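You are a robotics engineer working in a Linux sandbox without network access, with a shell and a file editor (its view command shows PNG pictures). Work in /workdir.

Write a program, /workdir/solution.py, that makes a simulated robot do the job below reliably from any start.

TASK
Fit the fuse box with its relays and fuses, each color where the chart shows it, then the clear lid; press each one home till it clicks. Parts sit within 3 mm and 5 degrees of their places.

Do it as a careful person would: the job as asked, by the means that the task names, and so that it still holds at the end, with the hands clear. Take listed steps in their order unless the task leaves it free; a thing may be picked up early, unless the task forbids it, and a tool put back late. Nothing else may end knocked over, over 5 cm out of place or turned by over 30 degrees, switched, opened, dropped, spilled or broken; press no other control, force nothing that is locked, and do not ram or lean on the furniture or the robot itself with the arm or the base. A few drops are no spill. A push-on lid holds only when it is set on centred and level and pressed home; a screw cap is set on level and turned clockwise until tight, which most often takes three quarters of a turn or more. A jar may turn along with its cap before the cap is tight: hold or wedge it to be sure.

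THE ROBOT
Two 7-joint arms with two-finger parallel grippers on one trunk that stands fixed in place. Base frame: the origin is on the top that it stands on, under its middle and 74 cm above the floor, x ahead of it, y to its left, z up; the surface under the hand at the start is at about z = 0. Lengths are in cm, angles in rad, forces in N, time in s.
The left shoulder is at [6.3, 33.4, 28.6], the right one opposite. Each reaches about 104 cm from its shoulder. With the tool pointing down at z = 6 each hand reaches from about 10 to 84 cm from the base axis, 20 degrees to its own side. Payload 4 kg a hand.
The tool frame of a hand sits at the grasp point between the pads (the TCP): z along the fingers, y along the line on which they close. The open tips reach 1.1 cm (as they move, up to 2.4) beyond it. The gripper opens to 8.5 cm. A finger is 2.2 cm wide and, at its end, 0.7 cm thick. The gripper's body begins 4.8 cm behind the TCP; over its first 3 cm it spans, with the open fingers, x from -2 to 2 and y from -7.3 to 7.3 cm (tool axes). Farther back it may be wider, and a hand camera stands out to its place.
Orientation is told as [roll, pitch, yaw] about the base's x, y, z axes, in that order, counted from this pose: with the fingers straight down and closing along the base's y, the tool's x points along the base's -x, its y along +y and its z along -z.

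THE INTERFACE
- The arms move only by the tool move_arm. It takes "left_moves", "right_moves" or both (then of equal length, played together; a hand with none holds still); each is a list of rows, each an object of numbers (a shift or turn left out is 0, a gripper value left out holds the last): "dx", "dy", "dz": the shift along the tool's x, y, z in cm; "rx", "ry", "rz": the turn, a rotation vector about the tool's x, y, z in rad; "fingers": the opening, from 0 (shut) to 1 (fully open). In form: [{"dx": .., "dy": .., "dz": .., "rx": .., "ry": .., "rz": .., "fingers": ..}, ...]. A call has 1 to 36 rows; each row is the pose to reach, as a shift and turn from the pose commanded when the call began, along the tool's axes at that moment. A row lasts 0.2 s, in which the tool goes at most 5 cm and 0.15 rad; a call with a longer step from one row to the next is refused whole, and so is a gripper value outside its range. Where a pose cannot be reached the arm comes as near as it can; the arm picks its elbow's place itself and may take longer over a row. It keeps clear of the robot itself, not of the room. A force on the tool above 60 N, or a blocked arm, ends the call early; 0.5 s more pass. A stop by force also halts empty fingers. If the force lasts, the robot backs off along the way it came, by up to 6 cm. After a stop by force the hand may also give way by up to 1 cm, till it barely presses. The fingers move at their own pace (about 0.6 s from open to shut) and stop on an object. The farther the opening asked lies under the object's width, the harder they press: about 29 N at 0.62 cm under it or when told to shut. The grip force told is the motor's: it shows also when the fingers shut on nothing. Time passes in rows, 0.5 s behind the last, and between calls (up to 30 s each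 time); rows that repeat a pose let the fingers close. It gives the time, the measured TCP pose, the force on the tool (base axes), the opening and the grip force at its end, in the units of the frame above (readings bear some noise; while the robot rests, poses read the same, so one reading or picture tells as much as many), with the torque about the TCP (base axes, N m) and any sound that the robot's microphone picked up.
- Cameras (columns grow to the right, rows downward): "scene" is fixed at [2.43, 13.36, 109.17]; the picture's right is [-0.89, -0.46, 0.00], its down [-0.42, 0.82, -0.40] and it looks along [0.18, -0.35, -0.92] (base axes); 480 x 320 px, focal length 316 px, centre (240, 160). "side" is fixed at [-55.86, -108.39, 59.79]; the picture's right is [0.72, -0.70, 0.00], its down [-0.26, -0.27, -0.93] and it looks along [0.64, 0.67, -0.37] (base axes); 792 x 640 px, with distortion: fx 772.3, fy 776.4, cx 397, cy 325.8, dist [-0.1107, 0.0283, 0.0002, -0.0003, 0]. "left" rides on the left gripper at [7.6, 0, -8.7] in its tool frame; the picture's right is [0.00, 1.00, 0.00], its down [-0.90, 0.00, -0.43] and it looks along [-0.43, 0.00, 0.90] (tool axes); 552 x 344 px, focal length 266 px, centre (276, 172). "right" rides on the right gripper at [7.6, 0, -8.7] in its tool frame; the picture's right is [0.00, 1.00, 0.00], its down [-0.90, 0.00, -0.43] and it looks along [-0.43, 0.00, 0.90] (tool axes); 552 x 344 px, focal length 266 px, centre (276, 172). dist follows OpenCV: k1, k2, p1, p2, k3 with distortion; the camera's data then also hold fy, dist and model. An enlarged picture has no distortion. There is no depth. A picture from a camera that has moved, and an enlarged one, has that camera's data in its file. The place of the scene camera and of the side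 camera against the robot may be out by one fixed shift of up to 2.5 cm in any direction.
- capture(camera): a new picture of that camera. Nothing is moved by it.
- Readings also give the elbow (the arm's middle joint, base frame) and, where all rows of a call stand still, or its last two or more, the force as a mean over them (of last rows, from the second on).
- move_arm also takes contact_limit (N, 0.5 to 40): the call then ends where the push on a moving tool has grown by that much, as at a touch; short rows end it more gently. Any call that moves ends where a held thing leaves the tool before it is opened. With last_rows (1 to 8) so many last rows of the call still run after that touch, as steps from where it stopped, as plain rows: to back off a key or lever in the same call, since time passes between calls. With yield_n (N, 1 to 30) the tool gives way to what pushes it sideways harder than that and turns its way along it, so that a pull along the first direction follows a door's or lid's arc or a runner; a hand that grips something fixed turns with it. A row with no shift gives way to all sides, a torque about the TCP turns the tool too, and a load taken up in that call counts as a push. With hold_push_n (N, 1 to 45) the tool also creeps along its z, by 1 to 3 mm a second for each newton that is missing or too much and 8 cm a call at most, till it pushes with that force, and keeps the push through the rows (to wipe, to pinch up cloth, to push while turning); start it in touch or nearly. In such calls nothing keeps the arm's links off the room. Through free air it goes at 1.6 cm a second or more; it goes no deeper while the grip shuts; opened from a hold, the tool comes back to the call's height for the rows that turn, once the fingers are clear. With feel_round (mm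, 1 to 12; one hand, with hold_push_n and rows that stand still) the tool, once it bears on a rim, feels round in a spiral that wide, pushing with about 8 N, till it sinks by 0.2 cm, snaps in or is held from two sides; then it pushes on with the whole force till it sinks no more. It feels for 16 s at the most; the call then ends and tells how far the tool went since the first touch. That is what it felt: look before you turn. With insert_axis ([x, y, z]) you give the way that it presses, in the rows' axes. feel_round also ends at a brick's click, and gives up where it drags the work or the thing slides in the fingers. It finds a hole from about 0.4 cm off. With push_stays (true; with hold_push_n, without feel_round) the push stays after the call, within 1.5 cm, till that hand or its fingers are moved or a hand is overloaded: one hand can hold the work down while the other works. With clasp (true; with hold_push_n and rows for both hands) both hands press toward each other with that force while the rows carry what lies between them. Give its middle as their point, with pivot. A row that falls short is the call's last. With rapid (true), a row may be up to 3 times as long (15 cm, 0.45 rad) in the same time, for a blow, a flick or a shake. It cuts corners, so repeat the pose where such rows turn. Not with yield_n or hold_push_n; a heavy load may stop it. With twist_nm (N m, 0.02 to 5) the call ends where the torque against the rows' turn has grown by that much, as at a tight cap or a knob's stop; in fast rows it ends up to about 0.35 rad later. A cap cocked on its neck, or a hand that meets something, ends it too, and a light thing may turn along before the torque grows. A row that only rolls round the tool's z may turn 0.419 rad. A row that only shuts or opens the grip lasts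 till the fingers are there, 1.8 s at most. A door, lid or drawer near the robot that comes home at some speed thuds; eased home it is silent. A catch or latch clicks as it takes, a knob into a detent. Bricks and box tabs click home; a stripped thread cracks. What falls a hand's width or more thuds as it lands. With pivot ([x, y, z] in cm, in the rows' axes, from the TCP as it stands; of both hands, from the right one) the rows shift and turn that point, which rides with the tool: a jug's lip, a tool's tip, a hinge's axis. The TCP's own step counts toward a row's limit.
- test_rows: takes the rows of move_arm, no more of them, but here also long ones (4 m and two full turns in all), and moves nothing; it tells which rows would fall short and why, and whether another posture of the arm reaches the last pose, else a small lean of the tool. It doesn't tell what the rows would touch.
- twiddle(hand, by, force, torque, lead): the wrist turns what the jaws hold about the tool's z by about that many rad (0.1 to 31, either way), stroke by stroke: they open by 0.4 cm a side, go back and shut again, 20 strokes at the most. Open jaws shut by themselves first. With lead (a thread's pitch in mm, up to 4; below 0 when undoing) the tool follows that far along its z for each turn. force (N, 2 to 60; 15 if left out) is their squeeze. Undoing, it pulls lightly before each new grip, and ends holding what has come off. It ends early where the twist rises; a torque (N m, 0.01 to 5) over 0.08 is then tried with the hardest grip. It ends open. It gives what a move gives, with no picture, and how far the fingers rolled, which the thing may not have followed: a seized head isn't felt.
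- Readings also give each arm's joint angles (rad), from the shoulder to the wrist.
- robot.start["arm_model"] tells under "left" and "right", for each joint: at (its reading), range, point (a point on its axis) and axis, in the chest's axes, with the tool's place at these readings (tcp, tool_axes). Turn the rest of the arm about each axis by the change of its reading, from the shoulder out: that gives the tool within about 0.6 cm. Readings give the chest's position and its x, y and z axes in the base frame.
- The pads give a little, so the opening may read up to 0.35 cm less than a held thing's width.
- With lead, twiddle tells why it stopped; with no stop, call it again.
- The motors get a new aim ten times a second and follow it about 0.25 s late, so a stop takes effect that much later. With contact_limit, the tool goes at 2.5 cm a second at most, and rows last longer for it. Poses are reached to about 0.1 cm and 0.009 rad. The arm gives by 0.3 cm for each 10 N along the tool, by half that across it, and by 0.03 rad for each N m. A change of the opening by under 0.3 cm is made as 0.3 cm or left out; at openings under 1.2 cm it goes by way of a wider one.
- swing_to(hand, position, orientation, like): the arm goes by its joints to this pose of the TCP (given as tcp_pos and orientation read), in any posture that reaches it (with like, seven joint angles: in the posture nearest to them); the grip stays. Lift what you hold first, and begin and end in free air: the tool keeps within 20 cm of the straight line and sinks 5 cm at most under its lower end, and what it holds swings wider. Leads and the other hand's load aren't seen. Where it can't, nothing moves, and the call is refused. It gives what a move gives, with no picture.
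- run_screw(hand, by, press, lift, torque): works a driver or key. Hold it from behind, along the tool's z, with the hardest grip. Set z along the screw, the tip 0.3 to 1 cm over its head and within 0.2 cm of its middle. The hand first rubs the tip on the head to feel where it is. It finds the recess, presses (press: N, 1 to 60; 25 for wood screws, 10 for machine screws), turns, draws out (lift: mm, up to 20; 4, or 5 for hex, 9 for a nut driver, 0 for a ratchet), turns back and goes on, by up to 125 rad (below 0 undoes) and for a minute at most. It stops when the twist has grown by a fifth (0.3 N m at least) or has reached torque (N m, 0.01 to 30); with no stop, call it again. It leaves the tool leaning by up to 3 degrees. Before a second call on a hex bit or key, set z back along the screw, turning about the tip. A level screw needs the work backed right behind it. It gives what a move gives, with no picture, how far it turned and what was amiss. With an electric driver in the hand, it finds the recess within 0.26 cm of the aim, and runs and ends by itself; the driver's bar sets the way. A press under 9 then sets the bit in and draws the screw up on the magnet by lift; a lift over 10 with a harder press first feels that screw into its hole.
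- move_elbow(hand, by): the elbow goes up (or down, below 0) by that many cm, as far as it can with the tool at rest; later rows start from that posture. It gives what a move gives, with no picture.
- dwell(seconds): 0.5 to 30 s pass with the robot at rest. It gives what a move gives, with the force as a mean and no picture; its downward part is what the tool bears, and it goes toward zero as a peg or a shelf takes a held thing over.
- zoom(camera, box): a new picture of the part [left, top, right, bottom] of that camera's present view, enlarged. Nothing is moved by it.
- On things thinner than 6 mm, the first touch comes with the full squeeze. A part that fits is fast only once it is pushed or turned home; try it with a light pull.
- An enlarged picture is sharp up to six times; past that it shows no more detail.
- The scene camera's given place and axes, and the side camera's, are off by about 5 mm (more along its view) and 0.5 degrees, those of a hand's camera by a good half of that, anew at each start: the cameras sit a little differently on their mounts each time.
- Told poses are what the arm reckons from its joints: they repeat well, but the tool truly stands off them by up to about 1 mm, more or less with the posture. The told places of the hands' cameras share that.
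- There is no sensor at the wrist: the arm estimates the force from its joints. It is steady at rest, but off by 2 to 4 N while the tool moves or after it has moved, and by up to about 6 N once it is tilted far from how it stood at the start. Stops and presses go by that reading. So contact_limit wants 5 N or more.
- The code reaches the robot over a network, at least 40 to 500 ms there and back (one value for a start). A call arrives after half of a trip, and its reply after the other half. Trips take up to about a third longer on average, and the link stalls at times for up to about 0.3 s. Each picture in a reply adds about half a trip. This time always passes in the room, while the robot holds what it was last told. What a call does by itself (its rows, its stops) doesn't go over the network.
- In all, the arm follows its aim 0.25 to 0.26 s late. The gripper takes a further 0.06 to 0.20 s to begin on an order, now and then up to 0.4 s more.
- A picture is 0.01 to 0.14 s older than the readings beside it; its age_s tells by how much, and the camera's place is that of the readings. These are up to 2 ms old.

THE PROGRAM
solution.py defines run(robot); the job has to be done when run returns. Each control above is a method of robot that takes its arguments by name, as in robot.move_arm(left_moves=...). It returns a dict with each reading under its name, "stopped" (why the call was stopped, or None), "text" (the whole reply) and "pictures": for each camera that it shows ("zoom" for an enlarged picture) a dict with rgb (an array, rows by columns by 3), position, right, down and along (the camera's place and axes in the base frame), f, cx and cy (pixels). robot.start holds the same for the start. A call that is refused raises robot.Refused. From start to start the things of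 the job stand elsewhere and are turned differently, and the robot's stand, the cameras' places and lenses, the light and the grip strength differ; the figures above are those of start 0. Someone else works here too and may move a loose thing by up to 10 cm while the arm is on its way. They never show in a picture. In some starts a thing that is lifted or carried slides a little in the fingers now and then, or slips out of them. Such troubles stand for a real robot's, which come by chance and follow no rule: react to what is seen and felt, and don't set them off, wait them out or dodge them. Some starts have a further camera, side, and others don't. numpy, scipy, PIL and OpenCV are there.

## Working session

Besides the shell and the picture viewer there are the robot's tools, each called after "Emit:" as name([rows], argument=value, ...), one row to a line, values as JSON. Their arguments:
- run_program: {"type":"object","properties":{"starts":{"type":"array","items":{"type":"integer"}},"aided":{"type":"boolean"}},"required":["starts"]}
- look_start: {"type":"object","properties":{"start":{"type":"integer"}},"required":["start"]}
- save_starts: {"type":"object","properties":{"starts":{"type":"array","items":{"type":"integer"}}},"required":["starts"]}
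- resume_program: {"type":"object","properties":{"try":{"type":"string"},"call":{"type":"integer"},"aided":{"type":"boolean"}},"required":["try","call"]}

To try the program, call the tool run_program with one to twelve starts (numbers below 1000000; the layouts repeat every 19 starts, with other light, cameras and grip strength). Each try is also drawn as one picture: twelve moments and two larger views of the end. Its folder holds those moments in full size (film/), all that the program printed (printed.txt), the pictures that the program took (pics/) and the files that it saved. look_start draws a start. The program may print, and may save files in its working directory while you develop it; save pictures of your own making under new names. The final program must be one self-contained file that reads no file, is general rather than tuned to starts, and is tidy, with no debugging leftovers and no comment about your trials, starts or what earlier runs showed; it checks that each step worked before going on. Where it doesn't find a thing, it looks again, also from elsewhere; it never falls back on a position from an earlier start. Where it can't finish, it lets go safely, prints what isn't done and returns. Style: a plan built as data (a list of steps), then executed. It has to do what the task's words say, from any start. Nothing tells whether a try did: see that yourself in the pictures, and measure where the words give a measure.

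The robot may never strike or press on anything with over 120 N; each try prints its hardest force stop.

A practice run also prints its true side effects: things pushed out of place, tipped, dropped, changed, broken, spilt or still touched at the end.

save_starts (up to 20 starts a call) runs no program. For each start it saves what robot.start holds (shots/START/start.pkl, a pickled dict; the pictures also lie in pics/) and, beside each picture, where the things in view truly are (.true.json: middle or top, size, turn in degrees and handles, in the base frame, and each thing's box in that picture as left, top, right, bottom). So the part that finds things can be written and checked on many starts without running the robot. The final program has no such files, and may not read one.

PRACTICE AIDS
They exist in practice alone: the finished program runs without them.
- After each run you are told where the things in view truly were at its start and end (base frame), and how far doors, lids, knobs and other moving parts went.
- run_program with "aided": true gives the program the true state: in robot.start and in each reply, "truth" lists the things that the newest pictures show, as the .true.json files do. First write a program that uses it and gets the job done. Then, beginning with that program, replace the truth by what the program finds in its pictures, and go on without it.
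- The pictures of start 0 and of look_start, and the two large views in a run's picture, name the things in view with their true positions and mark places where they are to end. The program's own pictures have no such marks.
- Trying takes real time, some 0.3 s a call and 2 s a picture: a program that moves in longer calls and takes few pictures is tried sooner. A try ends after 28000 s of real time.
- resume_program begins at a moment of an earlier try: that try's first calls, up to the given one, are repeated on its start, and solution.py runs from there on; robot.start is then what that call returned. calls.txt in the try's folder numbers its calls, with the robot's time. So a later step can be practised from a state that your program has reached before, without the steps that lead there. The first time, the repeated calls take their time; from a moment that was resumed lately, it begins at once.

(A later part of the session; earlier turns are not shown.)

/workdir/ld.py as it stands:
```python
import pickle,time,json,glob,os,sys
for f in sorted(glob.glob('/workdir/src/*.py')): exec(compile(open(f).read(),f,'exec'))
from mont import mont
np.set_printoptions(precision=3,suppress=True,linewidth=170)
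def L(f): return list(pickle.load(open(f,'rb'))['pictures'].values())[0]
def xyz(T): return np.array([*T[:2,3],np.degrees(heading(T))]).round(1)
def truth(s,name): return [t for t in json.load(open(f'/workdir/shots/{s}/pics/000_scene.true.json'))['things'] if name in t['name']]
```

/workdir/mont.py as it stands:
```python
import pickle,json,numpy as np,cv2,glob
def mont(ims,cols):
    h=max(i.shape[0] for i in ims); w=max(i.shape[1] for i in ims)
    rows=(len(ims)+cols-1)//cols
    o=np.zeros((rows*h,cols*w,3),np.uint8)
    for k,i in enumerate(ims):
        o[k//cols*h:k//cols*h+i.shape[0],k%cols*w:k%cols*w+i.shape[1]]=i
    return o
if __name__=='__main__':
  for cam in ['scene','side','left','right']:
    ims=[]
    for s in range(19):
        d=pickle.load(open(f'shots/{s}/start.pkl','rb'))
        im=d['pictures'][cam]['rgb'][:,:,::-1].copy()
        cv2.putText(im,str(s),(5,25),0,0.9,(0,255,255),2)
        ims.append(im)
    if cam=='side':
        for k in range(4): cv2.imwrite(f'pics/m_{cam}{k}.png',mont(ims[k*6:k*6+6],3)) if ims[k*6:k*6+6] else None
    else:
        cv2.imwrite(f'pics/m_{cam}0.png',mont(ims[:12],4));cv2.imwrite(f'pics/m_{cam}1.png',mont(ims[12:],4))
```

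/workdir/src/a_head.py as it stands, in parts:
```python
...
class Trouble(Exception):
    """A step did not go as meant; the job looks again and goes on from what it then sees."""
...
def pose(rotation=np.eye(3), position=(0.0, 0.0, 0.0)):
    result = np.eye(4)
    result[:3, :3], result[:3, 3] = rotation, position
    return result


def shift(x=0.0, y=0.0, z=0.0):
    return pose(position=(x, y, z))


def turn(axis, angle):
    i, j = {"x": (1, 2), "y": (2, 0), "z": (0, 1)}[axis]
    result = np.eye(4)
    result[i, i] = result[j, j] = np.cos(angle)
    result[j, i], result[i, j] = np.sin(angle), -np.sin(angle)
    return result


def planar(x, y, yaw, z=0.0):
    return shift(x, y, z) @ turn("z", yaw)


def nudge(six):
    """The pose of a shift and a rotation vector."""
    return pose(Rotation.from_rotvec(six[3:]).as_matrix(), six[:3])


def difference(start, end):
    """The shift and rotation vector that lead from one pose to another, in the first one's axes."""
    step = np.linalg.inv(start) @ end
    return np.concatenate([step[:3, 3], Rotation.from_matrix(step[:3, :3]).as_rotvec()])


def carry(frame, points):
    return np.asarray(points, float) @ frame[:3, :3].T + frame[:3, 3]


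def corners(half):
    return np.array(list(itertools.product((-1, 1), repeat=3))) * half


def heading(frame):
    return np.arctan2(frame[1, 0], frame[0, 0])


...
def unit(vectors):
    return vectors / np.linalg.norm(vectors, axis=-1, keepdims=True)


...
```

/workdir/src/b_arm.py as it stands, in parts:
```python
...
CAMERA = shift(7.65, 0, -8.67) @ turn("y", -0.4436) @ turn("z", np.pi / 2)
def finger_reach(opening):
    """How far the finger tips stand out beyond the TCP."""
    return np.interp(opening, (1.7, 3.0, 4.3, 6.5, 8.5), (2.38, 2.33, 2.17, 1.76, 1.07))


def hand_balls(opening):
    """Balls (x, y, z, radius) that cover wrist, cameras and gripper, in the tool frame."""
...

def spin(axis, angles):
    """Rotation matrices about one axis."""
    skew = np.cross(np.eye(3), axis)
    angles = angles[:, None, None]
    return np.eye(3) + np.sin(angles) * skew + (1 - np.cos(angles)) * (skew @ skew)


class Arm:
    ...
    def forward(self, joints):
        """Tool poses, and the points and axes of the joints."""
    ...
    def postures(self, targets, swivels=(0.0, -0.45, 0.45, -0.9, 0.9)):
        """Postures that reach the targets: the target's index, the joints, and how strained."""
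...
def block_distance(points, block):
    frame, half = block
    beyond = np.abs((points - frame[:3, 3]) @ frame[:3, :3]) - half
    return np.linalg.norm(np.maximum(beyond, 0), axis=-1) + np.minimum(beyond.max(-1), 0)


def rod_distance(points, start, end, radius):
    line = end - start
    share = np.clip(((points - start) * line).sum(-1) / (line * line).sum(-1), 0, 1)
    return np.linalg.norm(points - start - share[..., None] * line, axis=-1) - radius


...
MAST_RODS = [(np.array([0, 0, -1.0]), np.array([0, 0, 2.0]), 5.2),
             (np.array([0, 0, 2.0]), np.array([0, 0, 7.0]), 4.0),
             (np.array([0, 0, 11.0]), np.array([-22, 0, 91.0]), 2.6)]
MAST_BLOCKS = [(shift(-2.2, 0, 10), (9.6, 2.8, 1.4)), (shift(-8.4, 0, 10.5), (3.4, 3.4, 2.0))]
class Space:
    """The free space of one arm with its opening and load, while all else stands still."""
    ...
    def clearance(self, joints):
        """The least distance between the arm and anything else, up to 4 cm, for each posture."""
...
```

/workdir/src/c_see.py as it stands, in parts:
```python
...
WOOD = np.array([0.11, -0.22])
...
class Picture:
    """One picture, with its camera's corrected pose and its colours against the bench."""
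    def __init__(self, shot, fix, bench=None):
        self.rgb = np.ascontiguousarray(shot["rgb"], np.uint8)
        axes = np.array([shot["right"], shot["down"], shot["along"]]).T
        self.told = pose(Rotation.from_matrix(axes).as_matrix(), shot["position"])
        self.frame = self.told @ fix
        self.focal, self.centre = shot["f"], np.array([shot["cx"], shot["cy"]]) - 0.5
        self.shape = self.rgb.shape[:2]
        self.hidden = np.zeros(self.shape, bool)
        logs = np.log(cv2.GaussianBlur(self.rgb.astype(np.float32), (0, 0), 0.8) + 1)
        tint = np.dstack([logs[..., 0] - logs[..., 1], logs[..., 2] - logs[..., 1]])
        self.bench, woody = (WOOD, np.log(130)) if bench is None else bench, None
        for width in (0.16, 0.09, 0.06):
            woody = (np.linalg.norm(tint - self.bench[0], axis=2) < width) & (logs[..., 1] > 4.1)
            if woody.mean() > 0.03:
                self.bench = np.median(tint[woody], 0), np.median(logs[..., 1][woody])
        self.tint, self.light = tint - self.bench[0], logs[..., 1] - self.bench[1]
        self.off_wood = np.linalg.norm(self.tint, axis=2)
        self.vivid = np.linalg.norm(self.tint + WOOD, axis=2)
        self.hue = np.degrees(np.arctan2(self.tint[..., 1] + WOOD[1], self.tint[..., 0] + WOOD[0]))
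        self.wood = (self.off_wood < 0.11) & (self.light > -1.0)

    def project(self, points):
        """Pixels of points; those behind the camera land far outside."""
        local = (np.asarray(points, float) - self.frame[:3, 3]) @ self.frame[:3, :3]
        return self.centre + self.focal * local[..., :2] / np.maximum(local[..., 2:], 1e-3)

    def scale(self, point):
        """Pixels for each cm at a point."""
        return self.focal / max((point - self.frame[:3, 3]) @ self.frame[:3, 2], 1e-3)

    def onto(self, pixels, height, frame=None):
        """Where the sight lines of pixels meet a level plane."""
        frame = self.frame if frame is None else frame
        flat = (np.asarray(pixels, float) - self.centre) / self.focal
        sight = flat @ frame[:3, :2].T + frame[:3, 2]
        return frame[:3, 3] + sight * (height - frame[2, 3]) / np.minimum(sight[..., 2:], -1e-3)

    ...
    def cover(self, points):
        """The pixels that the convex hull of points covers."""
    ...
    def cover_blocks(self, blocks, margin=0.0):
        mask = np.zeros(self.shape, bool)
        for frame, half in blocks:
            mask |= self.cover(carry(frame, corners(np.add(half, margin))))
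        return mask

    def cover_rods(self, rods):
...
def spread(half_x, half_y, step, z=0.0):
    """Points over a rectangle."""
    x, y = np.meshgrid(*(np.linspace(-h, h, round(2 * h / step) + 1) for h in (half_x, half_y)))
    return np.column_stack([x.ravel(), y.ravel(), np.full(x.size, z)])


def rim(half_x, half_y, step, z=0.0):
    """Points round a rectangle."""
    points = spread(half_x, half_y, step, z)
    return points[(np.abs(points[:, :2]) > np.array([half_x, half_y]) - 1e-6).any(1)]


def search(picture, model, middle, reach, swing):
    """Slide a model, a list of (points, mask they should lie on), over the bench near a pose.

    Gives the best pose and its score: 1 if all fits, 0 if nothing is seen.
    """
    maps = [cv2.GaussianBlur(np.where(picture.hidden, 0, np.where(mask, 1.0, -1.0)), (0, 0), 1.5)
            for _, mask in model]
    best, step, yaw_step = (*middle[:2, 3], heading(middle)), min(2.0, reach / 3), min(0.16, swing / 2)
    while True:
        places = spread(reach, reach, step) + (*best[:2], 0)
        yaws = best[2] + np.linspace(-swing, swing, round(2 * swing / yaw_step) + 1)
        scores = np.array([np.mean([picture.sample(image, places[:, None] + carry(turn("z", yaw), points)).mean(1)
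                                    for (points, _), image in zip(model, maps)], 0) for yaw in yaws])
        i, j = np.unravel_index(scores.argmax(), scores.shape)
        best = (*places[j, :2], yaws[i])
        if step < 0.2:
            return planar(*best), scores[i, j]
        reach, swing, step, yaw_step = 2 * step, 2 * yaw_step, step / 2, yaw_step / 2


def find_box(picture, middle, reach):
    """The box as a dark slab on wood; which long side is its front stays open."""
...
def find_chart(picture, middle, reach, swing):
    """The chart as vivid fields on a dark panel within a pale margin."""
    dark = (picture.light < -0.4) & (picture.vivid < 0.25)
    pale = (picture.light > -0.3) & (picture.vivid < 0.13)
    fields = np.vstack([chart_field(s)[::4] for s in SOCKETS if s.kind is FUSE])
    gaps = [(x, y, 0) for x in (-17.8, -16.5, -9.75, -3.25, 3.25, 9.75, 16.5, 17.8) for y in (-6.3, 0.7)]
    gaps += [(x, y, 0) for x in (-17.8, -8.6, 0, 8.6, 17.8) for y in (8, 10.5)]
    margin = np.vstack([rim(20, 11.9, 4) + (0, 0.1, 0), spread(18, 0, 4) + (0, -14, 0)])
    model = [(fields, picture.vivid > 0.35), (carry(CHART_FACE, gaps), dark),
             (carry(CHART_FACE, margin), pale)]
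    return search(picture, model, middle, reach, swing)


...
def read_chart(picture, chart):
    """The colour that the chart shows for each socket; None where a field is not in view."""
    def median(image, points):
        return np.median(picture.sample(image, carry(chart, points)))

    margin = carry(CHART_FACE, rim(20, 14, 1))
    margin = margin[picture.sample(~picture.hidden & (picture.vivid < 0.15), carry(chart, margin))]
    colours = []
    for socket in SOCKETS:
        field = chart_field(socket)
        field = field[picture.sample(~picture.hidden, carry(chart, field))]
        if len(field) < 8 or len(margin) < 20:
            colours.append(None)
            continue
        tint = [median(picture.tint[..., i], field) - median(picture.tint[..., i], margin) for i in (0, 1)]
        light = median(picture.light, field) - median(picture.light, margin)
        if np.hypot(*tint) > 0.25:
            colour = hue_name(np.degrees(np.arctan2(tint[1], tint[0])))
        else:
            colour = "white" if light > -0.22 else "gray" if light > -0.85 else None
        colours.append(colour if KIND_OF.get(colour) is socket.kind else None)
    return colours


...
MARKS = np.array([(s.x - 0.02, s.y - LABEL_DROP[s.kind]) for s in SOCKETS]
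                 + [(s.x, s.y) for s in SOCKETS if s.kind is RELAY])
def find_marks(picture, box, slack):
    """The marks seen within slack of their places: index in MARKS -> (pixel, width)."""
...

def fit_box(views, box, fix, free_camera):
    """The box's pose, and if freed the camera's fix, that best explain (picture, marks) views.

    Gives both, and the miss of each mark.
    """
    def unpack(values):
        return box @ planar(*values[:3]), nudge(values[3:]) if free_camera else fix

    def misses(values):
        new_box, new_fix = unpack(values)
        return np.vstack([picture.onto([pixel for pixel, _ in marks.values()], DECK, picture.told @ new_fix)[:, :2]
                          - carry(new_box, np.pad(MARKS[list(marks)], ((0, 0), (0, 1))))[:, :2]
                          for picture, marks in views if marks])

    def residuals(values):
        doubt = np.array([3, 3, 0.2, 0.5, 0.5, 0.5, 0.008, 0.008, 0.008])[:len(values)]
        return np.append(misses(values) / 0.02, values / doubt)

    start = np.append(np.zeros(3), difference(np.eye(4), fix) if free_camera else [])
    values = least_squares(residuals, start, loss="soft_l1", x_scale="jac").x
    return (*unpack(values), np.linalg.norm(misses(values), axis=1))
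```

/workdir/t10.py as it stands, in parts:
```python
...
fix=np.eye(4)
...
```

View /workdir/pics/a.png

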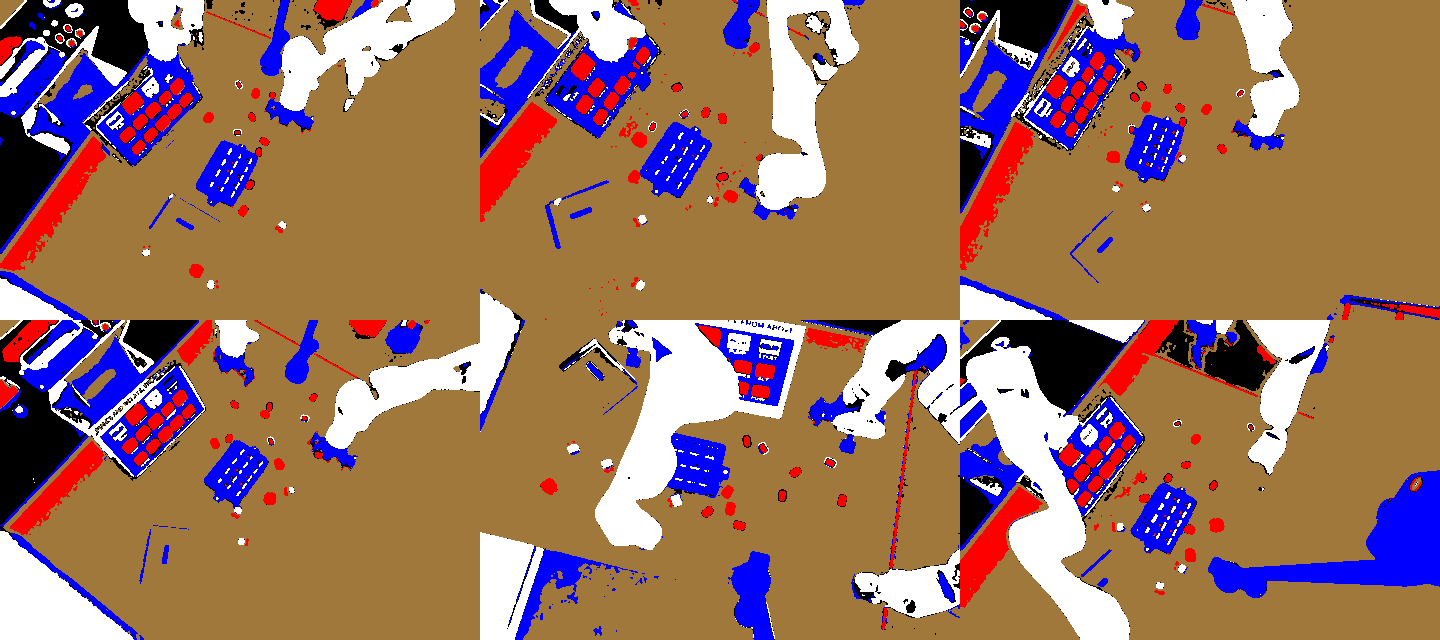

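```bash
cd /workdir; python3 - <<'E'
s=open('src/c_see.py').read()
s=s.replace('''        self.bench, woody = (WOOD, np.log(130)) if bench is None else bench, None
        for width in (0.16, 0.09, 0.06):
            woody = (np.linalg.norm(tint - self.bench[0], axis=2) < width) & (logs[..., 1] > 4.1)
''','''        self.bench = bench or (WOOD, np.log(130))
        before_robot = self.cover(spread(35, 30, 5) + (40, 0, 0))
        usable = (logs[..., 1] > 4.1) & (before_robot | (before_robot.mean() < 0.12))
        for width in (0.16, 0.09, 0.06):
            woody = usable & (np.linalg.norm(tint - self.bench[0], axis=2) < width)
''')
s=s.replace('''    maps = [cv2.GaussianBlur(np.where(picture.hidden, 0, np.where(mask, 1.0, -1.0)), (0, 0), 1.5)
            for _, mask in model]
    best, step, yaw_step = (*middle[:2, 3], heading(middle)), min(2.0, reach / 3), min(0.16, swing / 2)
    while True:
''','''    votes = [np.where(picture.hidden, 0, np.where(mask, 1.0, -1.0)) for _, mask in model]
    best, step, yaw_step = (*middle[:2, 3], heading(middle)), min(1.6, reach / 3), min(0.1, swing / 2)
    while True:
        blur = np.clip(0.35 * step * picture.scale(np.array([*best[:2], 0])), 0.7, 6)
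        maps = [cv2.GaussianBlur(image, (0, 0), blur) for image in votes]
''')
s=s.replace("pale = (picture.light > -0.3) & (picture.vivid < 0.13)","pale = (picture.light > -0.35) & (picture.vivid < 0.33)")
s=s.replace("dark = (picture.light < -0.4) & (picture.vivid < 0.25)","dark = (picture.light < -0.4) & (picture.vivid < 0.35)")
s=s.replace("~picture.hidden & (picture.vivid < 0.15)","~picture.hidden & (picture.vivid < 0.33)")
open('src/c_see.py','w').write(s)
E
python3 t10.py | head -19
cat > src/d_rig.py <<'E'
# ---------------------------------------------------------------------------- the robot's controls

FULL_OPENING = 8.5


class Rig:
    """The robot's controls in terms of poses, with its last readings and its cameras' fixes."""

    def __init__(self, robot):
        self.robot, self.readings = robot, robot.start
        chest = pose(np.array(robot.start["chest axes"]).T, robot.start["chest position"])
        self.arms = {hand: Arm(robot.start["arm_model"][hand], chest) for hand in HANDS}
        self.aim = {hand: self.tool(hand) for hand in HANDS}
        self.fix = {camera: np.eye(4) for camera in (*HANDS, "scene")}
        self.bench = {}
        self.clicked = False

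    def tool(self, hand):
        rotation = Rotation.from_euler("xyz", self.readings[hand + "_orientation"]).as_matrix()
        return pose(rotation, self.readings[hand + "_tcp_pos"]) @ DOWN

    def joints(self, hand):
        return np.array(self.readings[hand + "_joint angles"])

    def opening(self, hand):
        return self.readings[hand + "_width"]

    def call(self, control, **arguments):
        try:
            reply = getattr(self.robot, control)(**arguments)
        except self.robot.Refused as refusal:
            raise Trouble(f"{control} was refused: {refusal}") from None
        if "left_tcp_pos" in reply:
            self.readings = reply
        self.clicked |= "click" in reply["text"].lower()
        return reply

    def shoot(self, camera, point=None, radius=None, wide=None):
        """A picture: the whole view, or enlarged to a radius round a point of the wide picture."""
        if point is None:
            shot = self.call("capture", camera=camera)["pictures"][camera]
        else:
            size = np.array(wide.shape[::-1], float)
            half = size / 2 * np.clip(2 * radius * wide.scale(point) / size[1], 1 / 6, 1)
            middle = np.clip(wide.project(point), half, size - half)
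            box = [float(v) for v in np.append(middle - half, middle + half)]
            shot = self.call("zoom", camera=camera, box=box)["pictures"]["zoom"]
        picture = Picture(shot, self.fix[camera], self.bench.get(camera))
        self.bench[camera] = picture.bench
        return picture

    def swing(self, hand, joints):
        """Go straight by the joints, in pieces that keep the tool near a straight line."""
        line = np.linspace(self.joints(hand), joints, 13)
        tools = self.arms[hand].forward(line)[0]
        path = tools[:, :3, 3]
        stray = np.linalg.norm(path - np.linspace(path[0], path[-1], len(path)), axis=1).max()
        if stray > 12 or path[:, 2].min() < min(path[0, 2], path[-1, 2]) - 3:
            self.swing(hand, line[6])
            self.swing(hand, joints)
            return
        orientation = Rotation.from_matrix((tools[-1] @ DOWN)[:3, :3]).as_euler("xyz")
        reply = self.call("swing_to", hand=hand, position=path[-1].tolist(),
                          orientation=orientation.tolist(), like=line[-1].tolist())
        self.aim[hand] = tools[-1]
        self.check(hand, reply)

    def glide(self, hand, path, step=2.0, opening=None, **feel):
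        """Go along straight lines through the poses of path; tells whether a touch ended it."""
        rows, start, last = [], self.aim[hand], np.zeros(6)
        for target in path:
            move = difference(start, target)
            count = max(np.linalg.norm(move[:3] - last[:3]) / step, np.linalg.norm(move[3:] - last[3:]) / 0.1)
            rows += list(np.linspace(last, move, int(count) + 2)[1:])
            last = move
        if len(rows) > 36:
            return self.glide(hand, path, step * 1.2, opening, **feel)
        rows = [dict(zip(("dx", "dy", "dz", "rx", "ry", "rz"), map(float, row))) for row in rows]
        if opening is not None:
            rows = [dict(row, fingers=float(np.clip(opening / FULL_OPENING, 0, 1))) for row in rows]
        reply = self.call("move_arm", **{hand + "_moves": rows}, **feel)
        self.aim[hand] = path[-1]
        if feel and "force on the tool changed" in (reply["stopped"] or ""):
            self.aim[hand] = self.tool(hand)
            return True
        self.check(hand, reply)
        return False

    def check(self, hand, reply):
        miss = difference(self.aim[hand], self.tool(hand))
        if reply["stopped"] or np.linalg.norm(miss[:3]) > 0.5 or np.linalg.norm(miss[3:]) > 0.03:
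            self.aim[hand] = self.tool(hand)
            raise Trouble(f"the {hand} hand did not get there: {reply['stopped'] or 'it fell short'}")

    def grip(self, hand, opening):
        """Move the fingers alone; gives the opening at which they stand."""
        self.call("move_arm", **{hand + "_moves": [{"fingers": float(np.clip(opening / FULL_OPENING, 0, 1))}] * 2})
        return self.opening(hand)
E
```

```text
0 [ 27.9  -8.5 -91.1] 0.91 [-1.1 -1.1 -1.4] 0.61 [ -2.6 -31.4   4.3] 0.8 2.7 --wg-prbybpyrg
1 [23.3 -9.2 91.1] 0.9 [-0.6 -1.7  0.1] 0.58 [  -9.   -24.8 -176.1] 0.9 2.4 -owg-prby-pyrg
2 [18.5 16.1 89.2] 0.93 [-0.5 -1.2 -0.4] 0.85 [ -9.4 -31.4 173.6] 0.9 2.9 -owggprbybpyrg
3 [51.7  6.1 -0.8] 0.83 [-0.7 -0.6 -0.1] 0.72 [ -5.6 -27.9 179.3] 0.8 2.5 gowggprb-bpyr-
4 [ -1.4  -0.4 -19.2] 0.48 [-72.4 -52.6 191. ] 0.18 [  26.   -18.6 -122.1] 0.7 2.8 --------------
5 [54.5  5.8 -1.5] 0.89 [ 1.9 -0.2  0.2] 0.73 [   0.8  -35.2 -169.6] 0.9 3.0 gow-gprb-bpyrg
6 [ 23.6   1.3 -89.3] 0.84 [-0.3 -0.5  0.3] 0.41 [-18.  -27.  -13.6] 0.8 2.4 --wg---by---rg
7 [ 23.7  -8.9 -91.8] 0.91 [ 0.2 -1.   2.2] 0.55 [  1.1 -34.9  10. ] 0.9 2.6 --wg---by---rg
8 [53.   6.1 -0.7] 0.87 [  0.5  -0.1 357.7] 0.48 [-11.5 -33.3 179.6] 0.6 2.2 go--gp---bp---
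9 [52.1  6.7  3.9] 0.79 [ 0.6  0.2 -1. ] 0.65 [ -2.1 -34.2 177.9] 0.7 2.1 go--gp---bpyrg
10 [53.3  4.9 -1.5] 0.84 [ 0.6 -1.8  0.4] 0.89 [   6.4  -34.8 -177.9] 0.8 2.4 gowggprbybpyrg
11 [52.5  7.5 -1. ] 0.73 [0.  1.4 0. ] 0.55 [   0.4  -35.7 -170. ] 0.9 3.0 g---gp---bp--g
12 [52.3  4.8 -1.1] 0.88 [ 0.3 -1.5  0.5] 0.63 [  1.7 -32.  175.4] 0.8 2.8 g---gprbybpyrg
13 [ 27.   -6.5 -89.3] 0.85 [-1.2  0.9  0.6] 0.89 [ -4.7 -32.4   1.1] 0.7 2.6 gowggprbybpyrg
14 [54.2  6.8 -2.5] 0.81 [1.6 0.5 0.1] 0.78 [  -3.9  -33.9 -174.6] 0.7 2.0 gowggprbybpyrg
15 [ 26.9  17.8 -87.5] 0.85 [-1.9  1.8 -1.8] 0.5 [ -2.3 -35.5  14.3] 0.7 2.7 gow-gpr--bpy--
16 [22.7 -7.7 86.8] 0.86 [-1.  -0.1  0.4] 0.73 [   3.6  -34.9 -169.6] 0.7 2.4 -----prbybpyrg
17 [ 26.6   2.5 -90.7] 0.87 [-1.9 -0.4 -0.6] 0.88 [-22.5 -29.  -16.1] 0.9 3.1 gowggprbybpyrg
18 [ 29.8   5.8 -88.2] 0.88 [ 1.3 -0.5 -1.2] 0.66 [ -1.3 -31.7   5. ] 0.9 3.2 --wg---byb-yrg
```

```bash
cd /workdir; python3 - <<'E'
s=open('src/c_see.py').read()
a=s.index('def fit_box')
s=s[:a]+'''def fit_box(views, box, fix, box_doubt, camera_doubt):
    """The box's pose and the camera's fix that best explain (picture, marks) views.

    The doubts tell how far each may be off now.  Gives both, and the miss of each mark.
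    """
    doubt = np.array([box_doubt] * 2 + [box_doubt / 15] + [camera_doubt] * 3 + [min(camera_doubt / 60, 0.008)] * 3)

    def unpack(values):
        return box @ planar(*(values * doubt)[:3]), fix @ nudge((values * doubt)[3:])

    def misses(values):
        new_box, new_fix = unpack(values)
        return np.vstack([picture.onto([pixel for pixel, _ in marks.values()], DECK, picture.told @ new_fix)[:, :2]
                          - carry(new_box, np.pad(MARKS[list(marks)], ((0, 0), (0, 1))))[:, :2]
                          for picture, marks in views if marks])

    values = np.zeros(9)
    for loss in ("linear", "soft_l1", "cauchy"):
        values = least_squares(lambda v: np.append(misses(v) / 0.04, v / 2), values, loss=loss).x
    return (*unpack(values), np.linalg.norm(misses(values), axis=1))
'''
open('src/c_see.py','w').write(s)
E
cat > src/e_place.py <<'E'
# ---------------------------------------------------------------------------- the workplace

@dataclass(eq=False)
class Thing:
    """A loose part or the lid.  Until it is measured, only its rough place is known."""

    colour: str
    frame: np.ndarray
    measured: bool = False

    @property
    def kind(self):
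        return KIND_OF[self.colour]

    def blocks(self):
        half, pins = self.kind.half, self.kind.pins
        if self.kind is LID:
            return [(self.frame, half), (self.frame @ shift(z=-half[2] - pins / 2), (*LID_HALF, pins / 2))]
        if self.measured:
            return [(self.frame @ shift(z=-pins / 2), (half[0], half[1], half[2] + pins / 2))]
        width = half[2] + pins / 2 + 0.3
        return [(shift(*self.frame[:3, 3]), (width, width, half[1] + 0.2))]


def load_balls(kind, held):
    """Balls that cover a thing held at a pose in the tool frame."""
    half, bottom = np.array(kind.half) - 0.4, 0.4 - kind.half[2] - kind.pins
    if kind is LID:
        points = np.vstack([rim(*LID_HALF, 2.5, z) for z in (bottom, -1.3)] + [spread(7, 4, 3.5, -1.3)])
    else:
        points = np.vstack([corners(half), corners(half)[::2] * (1, 1, 0) + (0, 0, bottom)])
    return np.column_stack([carry(held, points), np.full(len(points), 0.5)])


class Workplace:
    """What is known to stand where, and the moves through free air between it."""

    def __init__(self, rig):
        self.rig, self.rng = rig, np.random.default_rng(0)
        self.box = self.chart = None
        self.doubt = 3.5
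        self.loose, self.fitted = [], {}
        self.rest = {hand: self.rest_posture(hand) for hand in HANDS}

    def rest_posture(self, hand):
        """Folded up over its own socket and turned outward."""
        arm = self.rig.arms[hand]
        outward = np.sign(arm.shoulder[1])
        return np.array([0.9 * outward, -0.25, 0, 1.85, 0, np.pi - 1.6, -1.5 * outward]) * arm.signs

    def box_blocks(self):
        if self.box is None:
            return []
        blocks = [(self.box @ shift(z=DECK / 2), np.array([BOX_HALF[0] + 0.15, BOX_HALF[1] + 0.15, DECK / 2])),
                  (self.box @ shift(z=0.6), np.array([13.2, 1.8, 0.65]))]
        return [(frame, half + self.doubt) for frame, half in blocks]

    def chart_blocks(self):
        if self.chart is None:
            return []
        return [(self.chart @ CHART_FACE @ shift(y=-1, z=-7), np.array([21.3, 16.3, 7.3]) + self.doubt)]

    def blocks(self, without=None):
        """All that stands on the bench, as (pose, half sizes)."""
        things = [thing for thing in self.loose + list(self.fitted.values()) if thing is not without]
        return (MAST_BLOCKS + self.box_blocks() + self.chart_blocks()
                + [block for thing in things for block in thing.blocks()])

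    def unseen_blocks(self):
        """Where the hands keep high because what stands there is not known."""
        if self.chart is None:
            return [(shift(), (200, 200, 27.5))]
        line = max([0] + [carry(np.linalg.inv(self.chart), t.frame[:3, 3])[1] for t in self.loose])
        return [(self.chart @ shift(y=line + 64), (150, 50, 12)), (self.chart @ shift(y=line + 74), (150, 50, 32))]

    def other_rods(self, hand, resting=True):
        other = HANDS[1 - HANDS.index(hand)]
        return MAST_RODS + self.rig.arms[other].rods(self.rest[other] if resting else self.rig.joints(other))

    def space(self, hand, opening=None, load=None, without=None, resting=True):
        balls = hand_balls(self.rig.opening(hand) if opening is None else opening)
        if load is not None:
            balls = np.vstack([balls, load_balls(*load)])
        return Space(self.rig.arms[hand], self.other_rods(hand, resting), self.blocks(without),
                     self.unseen_blocks(), balls)

    def travel(self, hand, joints, load=None, without=None):
        """Take an arm to a posture, the other arm resting; tells whether a way was found."""
        self.park(HANDS[1 - HANDS.index(hand)])
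        return self.follow_route(hand, joints, self.space(hand, load=load, without=without))

    def follow_route(self, hand, joints, space):
        route = space.route(self.rig.joints(hand), joints, self.rng)
        for posture in [] if route is None else route:
            if np.abs(posture - self.rig.joints(hand)).max() > 0.004:
                self.rig.swing(hand, posture)
        return route is not None

    def park(self, hand):
        arm, joints = self.rig.arms[hand], self.rig.joints(hand)
        if np.abs(arm.forward(joints)[1] - arm.forward(self.rest[hand])[1]).max() > 3:
            if not self.follow_route(hand, self.rest[hand], self.space(hand, resting=False)):
                raise Trouble(f"the {hand} arm finds no way to its rest")

    def effort(self, hand, joints):
        """A measure of the way from the present posture, counting a change of arms."""
        other = HANDS[1 - HANDS.index(hand)]
        way = np.abs(joints - self.rig.joints(hand)) * (1, 1, 0.7, 1, 0.7, 0.7, 0.5)
        return 0.5 * way.max(1) + 0.5 * np.abs(self.rest[other] - self.rig.joints(other))[:4].max()

    def reach(self, targets, costs, hands=HANDS):
        """Take the hand that does it most easily to one of some poses; gives that hand."""
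        choices = []
        for hand in hands:
            index, joints, strain = self.rig.arms[hand].postures(targets, (0.0, -0.6, 0.6))
            total = costs[index] + strain + self.effort(hand, joints)
            order = np.argsort(total)[:400]
            if len(order):
                order = order[self.space(hand).clearance(joints[order]) > 1.5]
            choices += [(total[i], hand, joints[i]) for i in order[:6]]
        for _, hand, joints in sorted(choices, key=lambda choice: choice[0]):
            if self.travel(hand, joints):
                return hand
        raise Trouble("no hand gets to where it should look from")

    def view(self, point, distance, cost, size=0.0, hands=HANDS, without=None):
        """Aim a hand camera at a point; cost rates the unit vectors from the point to the camera."""
        sights = [turn("z", azimuth) @ turn("y", tilt) for tilt in np.arange(0.05, 1.2, 0.2)
                  for azimuth in np.arange(0, 2 * np.pi, np.pi / (8 if tilt > 0.1 else 1))]
        outward = np.array([sight[:3, 2] for sight in sights])
        starts = point + rim(size, size, size or 1)
        eyes = point + distance * outward
        lines = starts[:, None, None] + np.linspace(0.04, 0.8, 30)[:, None] * (eyes[:, None] - starts[:, None, None])
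        gaps = [block_distance(lines, block) for block in self.blocks(without)]
        gaps += [rod_distance(lines, *rod) for rod in MAST_RODS + [self.rig.arms[h].rods(self.rest[h])[0] for h in HANDS]]
        costs = cost(outward) + 8 * (np.min(gaps, 0).min(2) < 0).mean(0)
        best = np.argsort(costs)[:45]
        rolls = np.arange(0, 2 * np.pi, np.pi / 6)
        mounts = np.array([shift(z=distance) @ DOWN @ turn("z", roll) @ turn("x", -0.12) @ np.linalg.inv(CAMERA)
                           for roll in rolls])
        targets = np.concatenate([shift(*point) @ sights[i] @ mounts for i in best])
        return self.reach(targets, np.repeat(costs[best], len(rolls)), hands)

    def photo(self, camera, point=None, radius=None, wide=None):
        """A picture in which the pixels that the robot itself covers are marked hidden."""
        picture = self.rig.shoot(camera, point, radius, wide)
        rods = list(MAST_RODS)
        for hand, arm in self.rig.arms.items():
            rods += arm.rods(self.rig.joints(hand))[:3 if hand == camera else 5]
        picture.hidden = picture.cover_rods(rods) | picture.cover_blocks(MAST_BLOCKS)
        if camera in HANDS:
            for points in finger_hulls(self.rig.opening(camera)):
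                picture.hidden |= picture.cover(carry(self.rig.tool(camera), points))
        return picture
E
python3 - <<'E'
s=open('/workdir/src/b_arm.py').read()
s=s.replace('''def spin(axis''','''def finger_hulls(opening):
    """Corner points of the pads and the links behind them, as the hand camera has them in view."""
    tip, side = finger_reach(opening), opening / 2
    pad = corners((1.2, 0.45, 2.0)) + (0, side + 0.4, tip - 1.9)
    link = np.vstack([corners((1.6, 1.3, 1.0)) + (0, side + 1.25, tip - 4.4),
                      corners((2.1, 2.0, 1.0)) + (0, side / 2 + 3.4, -5.5)])
    return [points * (1, sign, 1) for points in (pad, link) for sign in (-1, 1)]


def spin(axis''')
open('/workdir/src/b_arm.py','w').write(s)
E
cat > src/f_survey.py <<'E'
# ---------------------------------------------------------------------------- finding things

def from_above(outward):
    return 4 * (1 - outward[:, 2])


class Survey:
    """Finds the box, the chart and the loose things, and keeps the workplace's record of them."""

    def __init__(self, place):
        self.place, self.rig = place, place.rig
        self.widths = {}
        self.calibrated = set()

    def first_views(self):
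        """Pictures that need no knowledge of the bench: the scene, then the hands from high up."""
        yield self.place.photo("scene")
        for x, y in itertools.product((30, 55), (0, 25, -25)):
            try:
                yield self.place.photo(self.place.view(np.array([x, y, 0.0]), 52, from_above))
            except Trouble:
                continue

    def find_box_and_chart(self):
        pictures, box, chart = [], (None, 0.0), (None, 0.0)
        for picture in self.first_views():
            pictures.append(picture)
            box = max(box, find_box(picture, shift(45, 0), 45), key=lambda found: found[1])
            if box[1] > 0.6:
                chart = max((find_chart(p, box[0], 48, np.pi) for p in pictures), key=lambda found: found[1])
                if chart[1] > 0.4:
                    self.place.box, self.place.chart = box[0], chart[0]
                    return
        raise Trouble("the box or the chart is not to be seen")

    def marks(self, picture, slack):
        """The marks that a picture shows whole."""
        marks = find_marks(picture, self.place.box, slack)
        return {i: mark for i, mark in marks.items() if abs(mark[1] - self.widths.get(i, mark[1])) < 0.1}

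    def calibrate(self, hand):
        """Learn the box's place and how a hand's camera sits, by turning the camera over the deck."""
        place, rig = self.place, self.rig
        leans = [(azimuth, tilt) for tilt in np.arange(0, 0.9, 0.1) for azimuth in np.arange(0, 6.2, np.pi / 6)]
        targets = [place.box @ shift(z=DECK) @ turn("z", azimuth) @ turn("y", tilt) @ shift(z=17) @ DOWN
                   @ turn("z", roll) for azimuth, tilt in leans for roll in (0, 1.5, 3)]
        place.reach(np.array(targets), np.repeat([8 * tilt for _, tilt in leans], 3), [hand])
        posture, pictures = rig.joints(hand), []
        for roll in np.array([2.2, 0, -2.2]) * (np.sign(posture[6]) or 1):
            posture[6] = roll
            if place.space(hand).clearance(posture)[0] > 0 and place.travel(hand, posture):
                wide = place.photo(hand)
                pictures.append(place.photo(hand, carry(place.box, (0, 0, DECK)), 11, wide))
                if not self.widths and len(pictures) == 1:
                    rough = find_box(wide, place.box, 6)[0]
                    place.box = max(rough, rough @ turn("z", np.pi), key=lambda box: len(find_marks(wide, box, 1.0)))
        for slack in (1.2, 0.4, 0.15):
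            views = [(picture, self.marks(picture, slack)) for picture in pictures]
            if sum(len(marks) >= 6 for _, marks in views) < 2:
                raise Trouble("the print on the box is not to be made out")
            place.box, rig.fix[hand], misses = fit_box(views, place.box, rig.fix[hand], 1.0, 0.5)
            for picture in pictures:
                picture.frame = picture.told @ rig.fix[hand]
        if np.median(misses) > 0.06:
            raise Trouble("the views of the box disagree")
        for i in {i for _, marks in views for i in marks}:
            self.widths.setdefault(i, np.median([marks[i][1] for _, marks in views if i in marks]))
        self.calibrated.add(hand)

    def align_scene(self):
        """Shift the scene camera so that it shows the box where the hands found it."""
        place, rig = self.place, self.rig
        wide = place.photo("scene")
        picture = place.photo("scene", carry(place.box, (0, 0, DECK)), 16, wide)
        seen, score = find_box(picture, place.box, 5)
        if score > 0.5:
            picture.frame = shift(*(place.box - seen)[:3, 3]) @ picture.frame
            rig.fix["scene"] = np.linalg.inv(picture.told) @ picture.frame
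            marks = find_marks(picture, place.box, 0.8)
            if len(marks) >= 8:
                rig.fix["scene"] = fit_box([(picture, marks)], place.box, rig.fix["scene"], 1e-3, 1.5)[1]

    def read_chart(self):
        """The colour for each socket, looking from several sides until all are read."""
        place, colours = self.place, [None] * len(SOCKETS)
        for side in (0, -0.5, 0.5, 0):
            face = place.chart @ CHART_FACE
            best = unit(face[:3, :3] @ (side, 0.5, 1))
            hand = place.view(carry(face, (0, -2, 4)), 38, lambda outward: 6 * (1 - outward @ best))
            picture = place.photo(hand)
            chart, score = find_chart(picture, place.chart, 12, 0.3)
            if score > 0.45:
                place.chart = chart
                colours = [old or new for old, new in zip(colours, read_chart(picture, chart))]
            if all(colours):
                return colours
        raise Trouble("the chart is not to be read")
E
cat > dev/collect.py <<'E'
import pickle, time
LOG=open('log.txt','w')
def log(*a): print(*a,file=LOG,flush=True)
np.set_printoptions(precision=3,suppress=True,linewidth=200)
def dump(name,p,rig,cam,**kw):
    d=dict(shot=dict(rgb=p.rgb,right=p.told[:3,0],down=p.told[:3,1],along=p.told[:3,2],position=p.told[:3,3],f=p.focal,cx=p.centre[0]+.5,cy=p.centre[1]+.5),fix=np.linalg.inv(p.told)@p.frame,hidden=np.packbits(p.hidden),cam=cam,bench=p.bench,**kw)
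    if cam in HANDS: d.update(tool=rig.tool(cam),opening=rig.opening(cam))
    pickle.dump(d,open(name+'.pkl','wb'))
def true_frame(t):
    k=KIND_OF['black' if 'lid' in t['name'] else t['name'].split()[0]]
    if k is LID: return planar(*t['centre'][:2],np.radians(t['yaw']),t['centre'][2]+2.05)
    return shift(*t['centre'])@turn('z',np.radians(t['yaw']))@turn('x',np.radians(t['tilt']))@shift(z=k.pins/2)
def setup(robot):
    rig=Rig(robot); place=Workplace(rig); sv=Survey(place)
    for h in HANDS:
        T=rig.tool(h); rig.glide(h,[shift(z=max(0.1,33-T[2,3]))@T],opening=3)
    for h in HANDS: place.park(h)
    sv.find_box_and_chart()
    for h in HANDS:
        sv.calibrate(h); log(h,place.box[:2,3],heading(place.box),difference(np.eye(4),rig.fix[h]),rig.readings['time_s'])
    colours=sv.read_chart(); log(colours,place.chart[:2,3],np.degrees(heading(place.chart)))
    place.doubt=0
    for h in HANDS: place.park(h)
    sv.align_scene(); log('scene',difference(np.eye(4),rig.fix['scene']))
    return rig,place,sv
def run(robot):
    t0=time.time()
    rig,place,sv=setup(robot)
    tr={}
    for r in (robot.start,robot.capture(camera='scene')):
        for t in r['truth']: tr[t['name'],round(t['centre'][0]),round(t['centre'][1])]=t
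    things=[Thing('black' if 'lid' in t['name'] else t['name'].split()[0],true_frame(t),True) for t in tr.values() if 'chart' not in t['name']]
    place.loose=things
    info=dict(box=place.box,chart=place.chart,things=[(t.colour,t.frame) for t in things])
    wide=place.photo('scene'); dump('sv_scene',wide,rig,'scene',**info)
    for i,(x,y) in enumerate([(-30,0),(0,-5),(30,0)]):
        dump(f'sv_scenez{i}',place.photo('scene',carry(place.box,(x,y,0)),25,wide),rig,'scene',**info)
    for i,(x,y) in enumerate([(-35,0),(0,-12),(35,0)]):
        try: h=place.view(carry(place.box,(x,y,0)),45,from_above)
        except Trouble as e: log(e); continue
        dump(f'sv_hand{i}',place.photo(h),rig,h,**info)
    log('surveyed',rig.readings['time_s'],time.time()-t0)
    for i,t in enumerate(sorted(things,key=lambda t:t.frame[1,3])):
        for j in range(3 if t.kind is not FUSE else 1):
            az=place.rng.uniform(0,6.28); tilt=place.rng.uniform(.2,.6); best=np.array([np.cos(az)*np.sin(tilt),np.sin(az)*np.sin(tilt),np.cos(tilt)])
            try: h=place.view(t.frame[:3,3],place.rng.uniform(19,27)+10*(t.kind is LID),lambda o:8*(1-o@best),1.5,without=t)
            except Trouble as e: log(i,e); continue
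            wide=place.photo(h)
            dump(f'p{i:02d}_{j}w',wide,rig,h,colour=t.colour,frame=t.frame,**info)
            dump(f'p{i:02d}_{j}z',place.photo(h,t.frame[:3,3],{FUSE:3,RELAY:3.6,LID:5}[t.kind],wide),rig,h,colour=t.colour,frame=t.frame,**info)
    log('done',rig.readings['time_s'],time.time()-t0)
E
./mk dev/collect.py
```

```text
(no output)
```

Emit:
run_program(starts=[1,5], aided=true)

```text
start 1: the program ran to its end; ended at 239 s after 131 calls; force stops 0; side effects: none; picture: runs/005_start1/film.png
truly, at the start (base frame, cm): green fuse middle [24.0, -48.6, 0.7], turned -20.0 degrees; pink fuse middle [2.3, -21.5, 0.7], turned -64.0 degrees; red fuse middle [28.9, -27.5, 0.7], turned 75.0 degrees; blue fuse middle [40.5, -47.6, 0.7], turned 118.0 degrees; yellow fuse middle [14.8, -20.4, 0.7], turned -116.0 degrees; blue fuse middle [32.8, -34.9, 0.7], turned 170.0 degrees; pink fuse middle [19.6, -36.4, 0.7], turned 43.0 degrees; yellow fuse middle [34.7, -10.6, 0.7], turned 177.0 degrees; red fuse middle [20.9, -41.7, 0.7], turned -61.0 degrees; green fuse middle [31.1, -54.9, 0.7], turned 69.0 degrees; gray relay middle [2.3, 17.6, 1.2], turned 20.0 degrees; orange relay middle [12.1, -15.2, 1.2], turned -30.0 degrees; white relay middle [17.0, 21.9, 1.2], turned 124.0 degrees; gray relay middle [7.1, 8.0, 1.2], turned -105.0 degrees; clear lid middle [39.6, 17.2, 2.9], turned -95.0 degrees; fuse chart middle [48.2, -17.8, 13.3], turned -93.0 degrees
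truly, at the end (base frame, cm): green fuse middle [24.0, -48.6, 0.7], turned -20.0 degrees; pink fuse middle [2.3, -21.5, 0.7], turned -64.0 degrees; red fuse middle [28.9, -27.5, 0.7], turned 75.0 degrees; blue fuse middle [40.5, -47.6, 0.7], turned 118.0 degrees; yellow fuse middle [14.8, -20.4, 0.7], turned -116.0 degrees; blue fuse middle [32.8, -34.9, 0.7], turned 170.0 degrees; pink fuse middle [19.6, -36.4, 0.7], turned 43.0 degrees; yellow fuse middle [34.7, -10.6, 0.7], turned 177.0 degrees; red fuse middle [20.9, -41.7, 0.7], turned -61.0 degrees; green fuse middle [31.1, -54.9, 0.7], turned 69.0 degrees; gray relay middle [2.3, 17.6, 1.2], turned 20.0 degrees; orange relay middle [12.1, -15.2, 1.2], turned -30.0 degrees; white relay middle [17.0, 21.9, 1.2], turned 124.0 degrees; gray relay middle [7.1, 8.0, 1.2], turned -105.0 degrees; clear lid middle [39.6, 17.2, 2.9], turned -95.0 degrees; fuse chart middle [48.2, -17.8, 13.3], turned -93.0 degrees

start 5: the program crashed; ended at 96 s after 30 calls; force stops 0; side effects: none; picture: runs/005_start5/film.png
truly, at the start (base frame, cm): pink fuse middle [38.8, 12.8, 0.7], turned -61.0 degrees; red fuse middle [33.7, 12.7, 0.7], turned 171.0 degrees; blue fuse middle [15.0, -7.9, 0.7], turned 144.0 degrees; yellow fuse middle [15.7, 0.2, 0.7], turned 100.0 degrees; blue fuse middle [34.9, 1.6, 0.7], turned 25.0 degrees; pink fuse middle [52.2, 15.7, 0.7], turned -97.0 degrees; yellow fuse middle [34.4, -11.7, 0.7], turned 86.0 degrees; red fuse middle [62.1, 17.8, 0.7], turned 84.0 degrees; green fuse middle [26.3, 3.7, 0.7], turned -38.0 degrees; gray relay middle [61.2, 32.4, 1.2], turned -101.0 degrees; orange relay middle [88.1, 12.5, 1.2], turned 178.0 degrees; white relay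 middle [90.1, -5.6, 1.2], turned 122.0 degrees; gray relay middle [89.5, 19.9, 1.2], turned 31.0 degrees; clear lid middle [76.3, 2.2, 2.9], turned -93.0 degrees; fuse chart middle [46.2, -28.6, 13.3], turned 168.0 degrees
truly, at the end (base frame, cm): green fuse middle [14.0, 6.9, 0.7], turned -70.0 degrees; pink fuse middle [38.8, 12.8, 0.7], turned -61.0 degrees; red fuse middle [33.7, 12.7, 0.7], turned 171.0 degrees; blue fuse middle [15.0, -7.9, 0.7], turned 144.0 degrees; yellow fuse middle [15.7, 0.2, 0.7], turned 100.0 degrees; blue fuse middle [34.9, 1.6, 0.7], turned 25.0 degrees; pink fuse middle [52.2, 15.7, 0.7], turned -97.0 degrees; yellow fuse middle [34.4, -11.7, 0.7], turned 86.0 degrees; red fuse middle [62.1, 17.8, 0.7], turned 84.0 degrees; green fuse middle [26.3, 3.7, 0.7], turned -38.0 degrees; gray relay middle [61.2, 32.4, 1.2], turned -101.0 degrees; orange relay middle [88.1, 12.5, 1.2], turned 178.0 degrees; white relay middle [90.1, -5.6, 1.2], turned 122.0 degrees; gray relay middle [89.5, 19.9, 1.2], turned 31.0 degrees; clear lid middle [76.3, 2.2, 2.9], turned -93.0 degrees; fuse chart middle [46.2, -28.6, 13.3], turned 168.0 degrees
Traceback (most recent call last):
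  File "solution.py", line 960, in run
    rig,place,sv=setup(robot)
                 ~~~~~^^^^^^^
  File "solution.py", line 952, in setup
    sv.calibrate(h); log(h,place.box[:2,3],heading(place.box),difference(np.eye(4),rig.fix[h]),rig.readings['time_s'])
    ~~~~~~~~~~~~^^^
  File "solution.py", line 893, in calibrate
    raise Trouble("the print on the box is not to be made out")
<run_path>.Trouble: the print on the box is not to be made out
```

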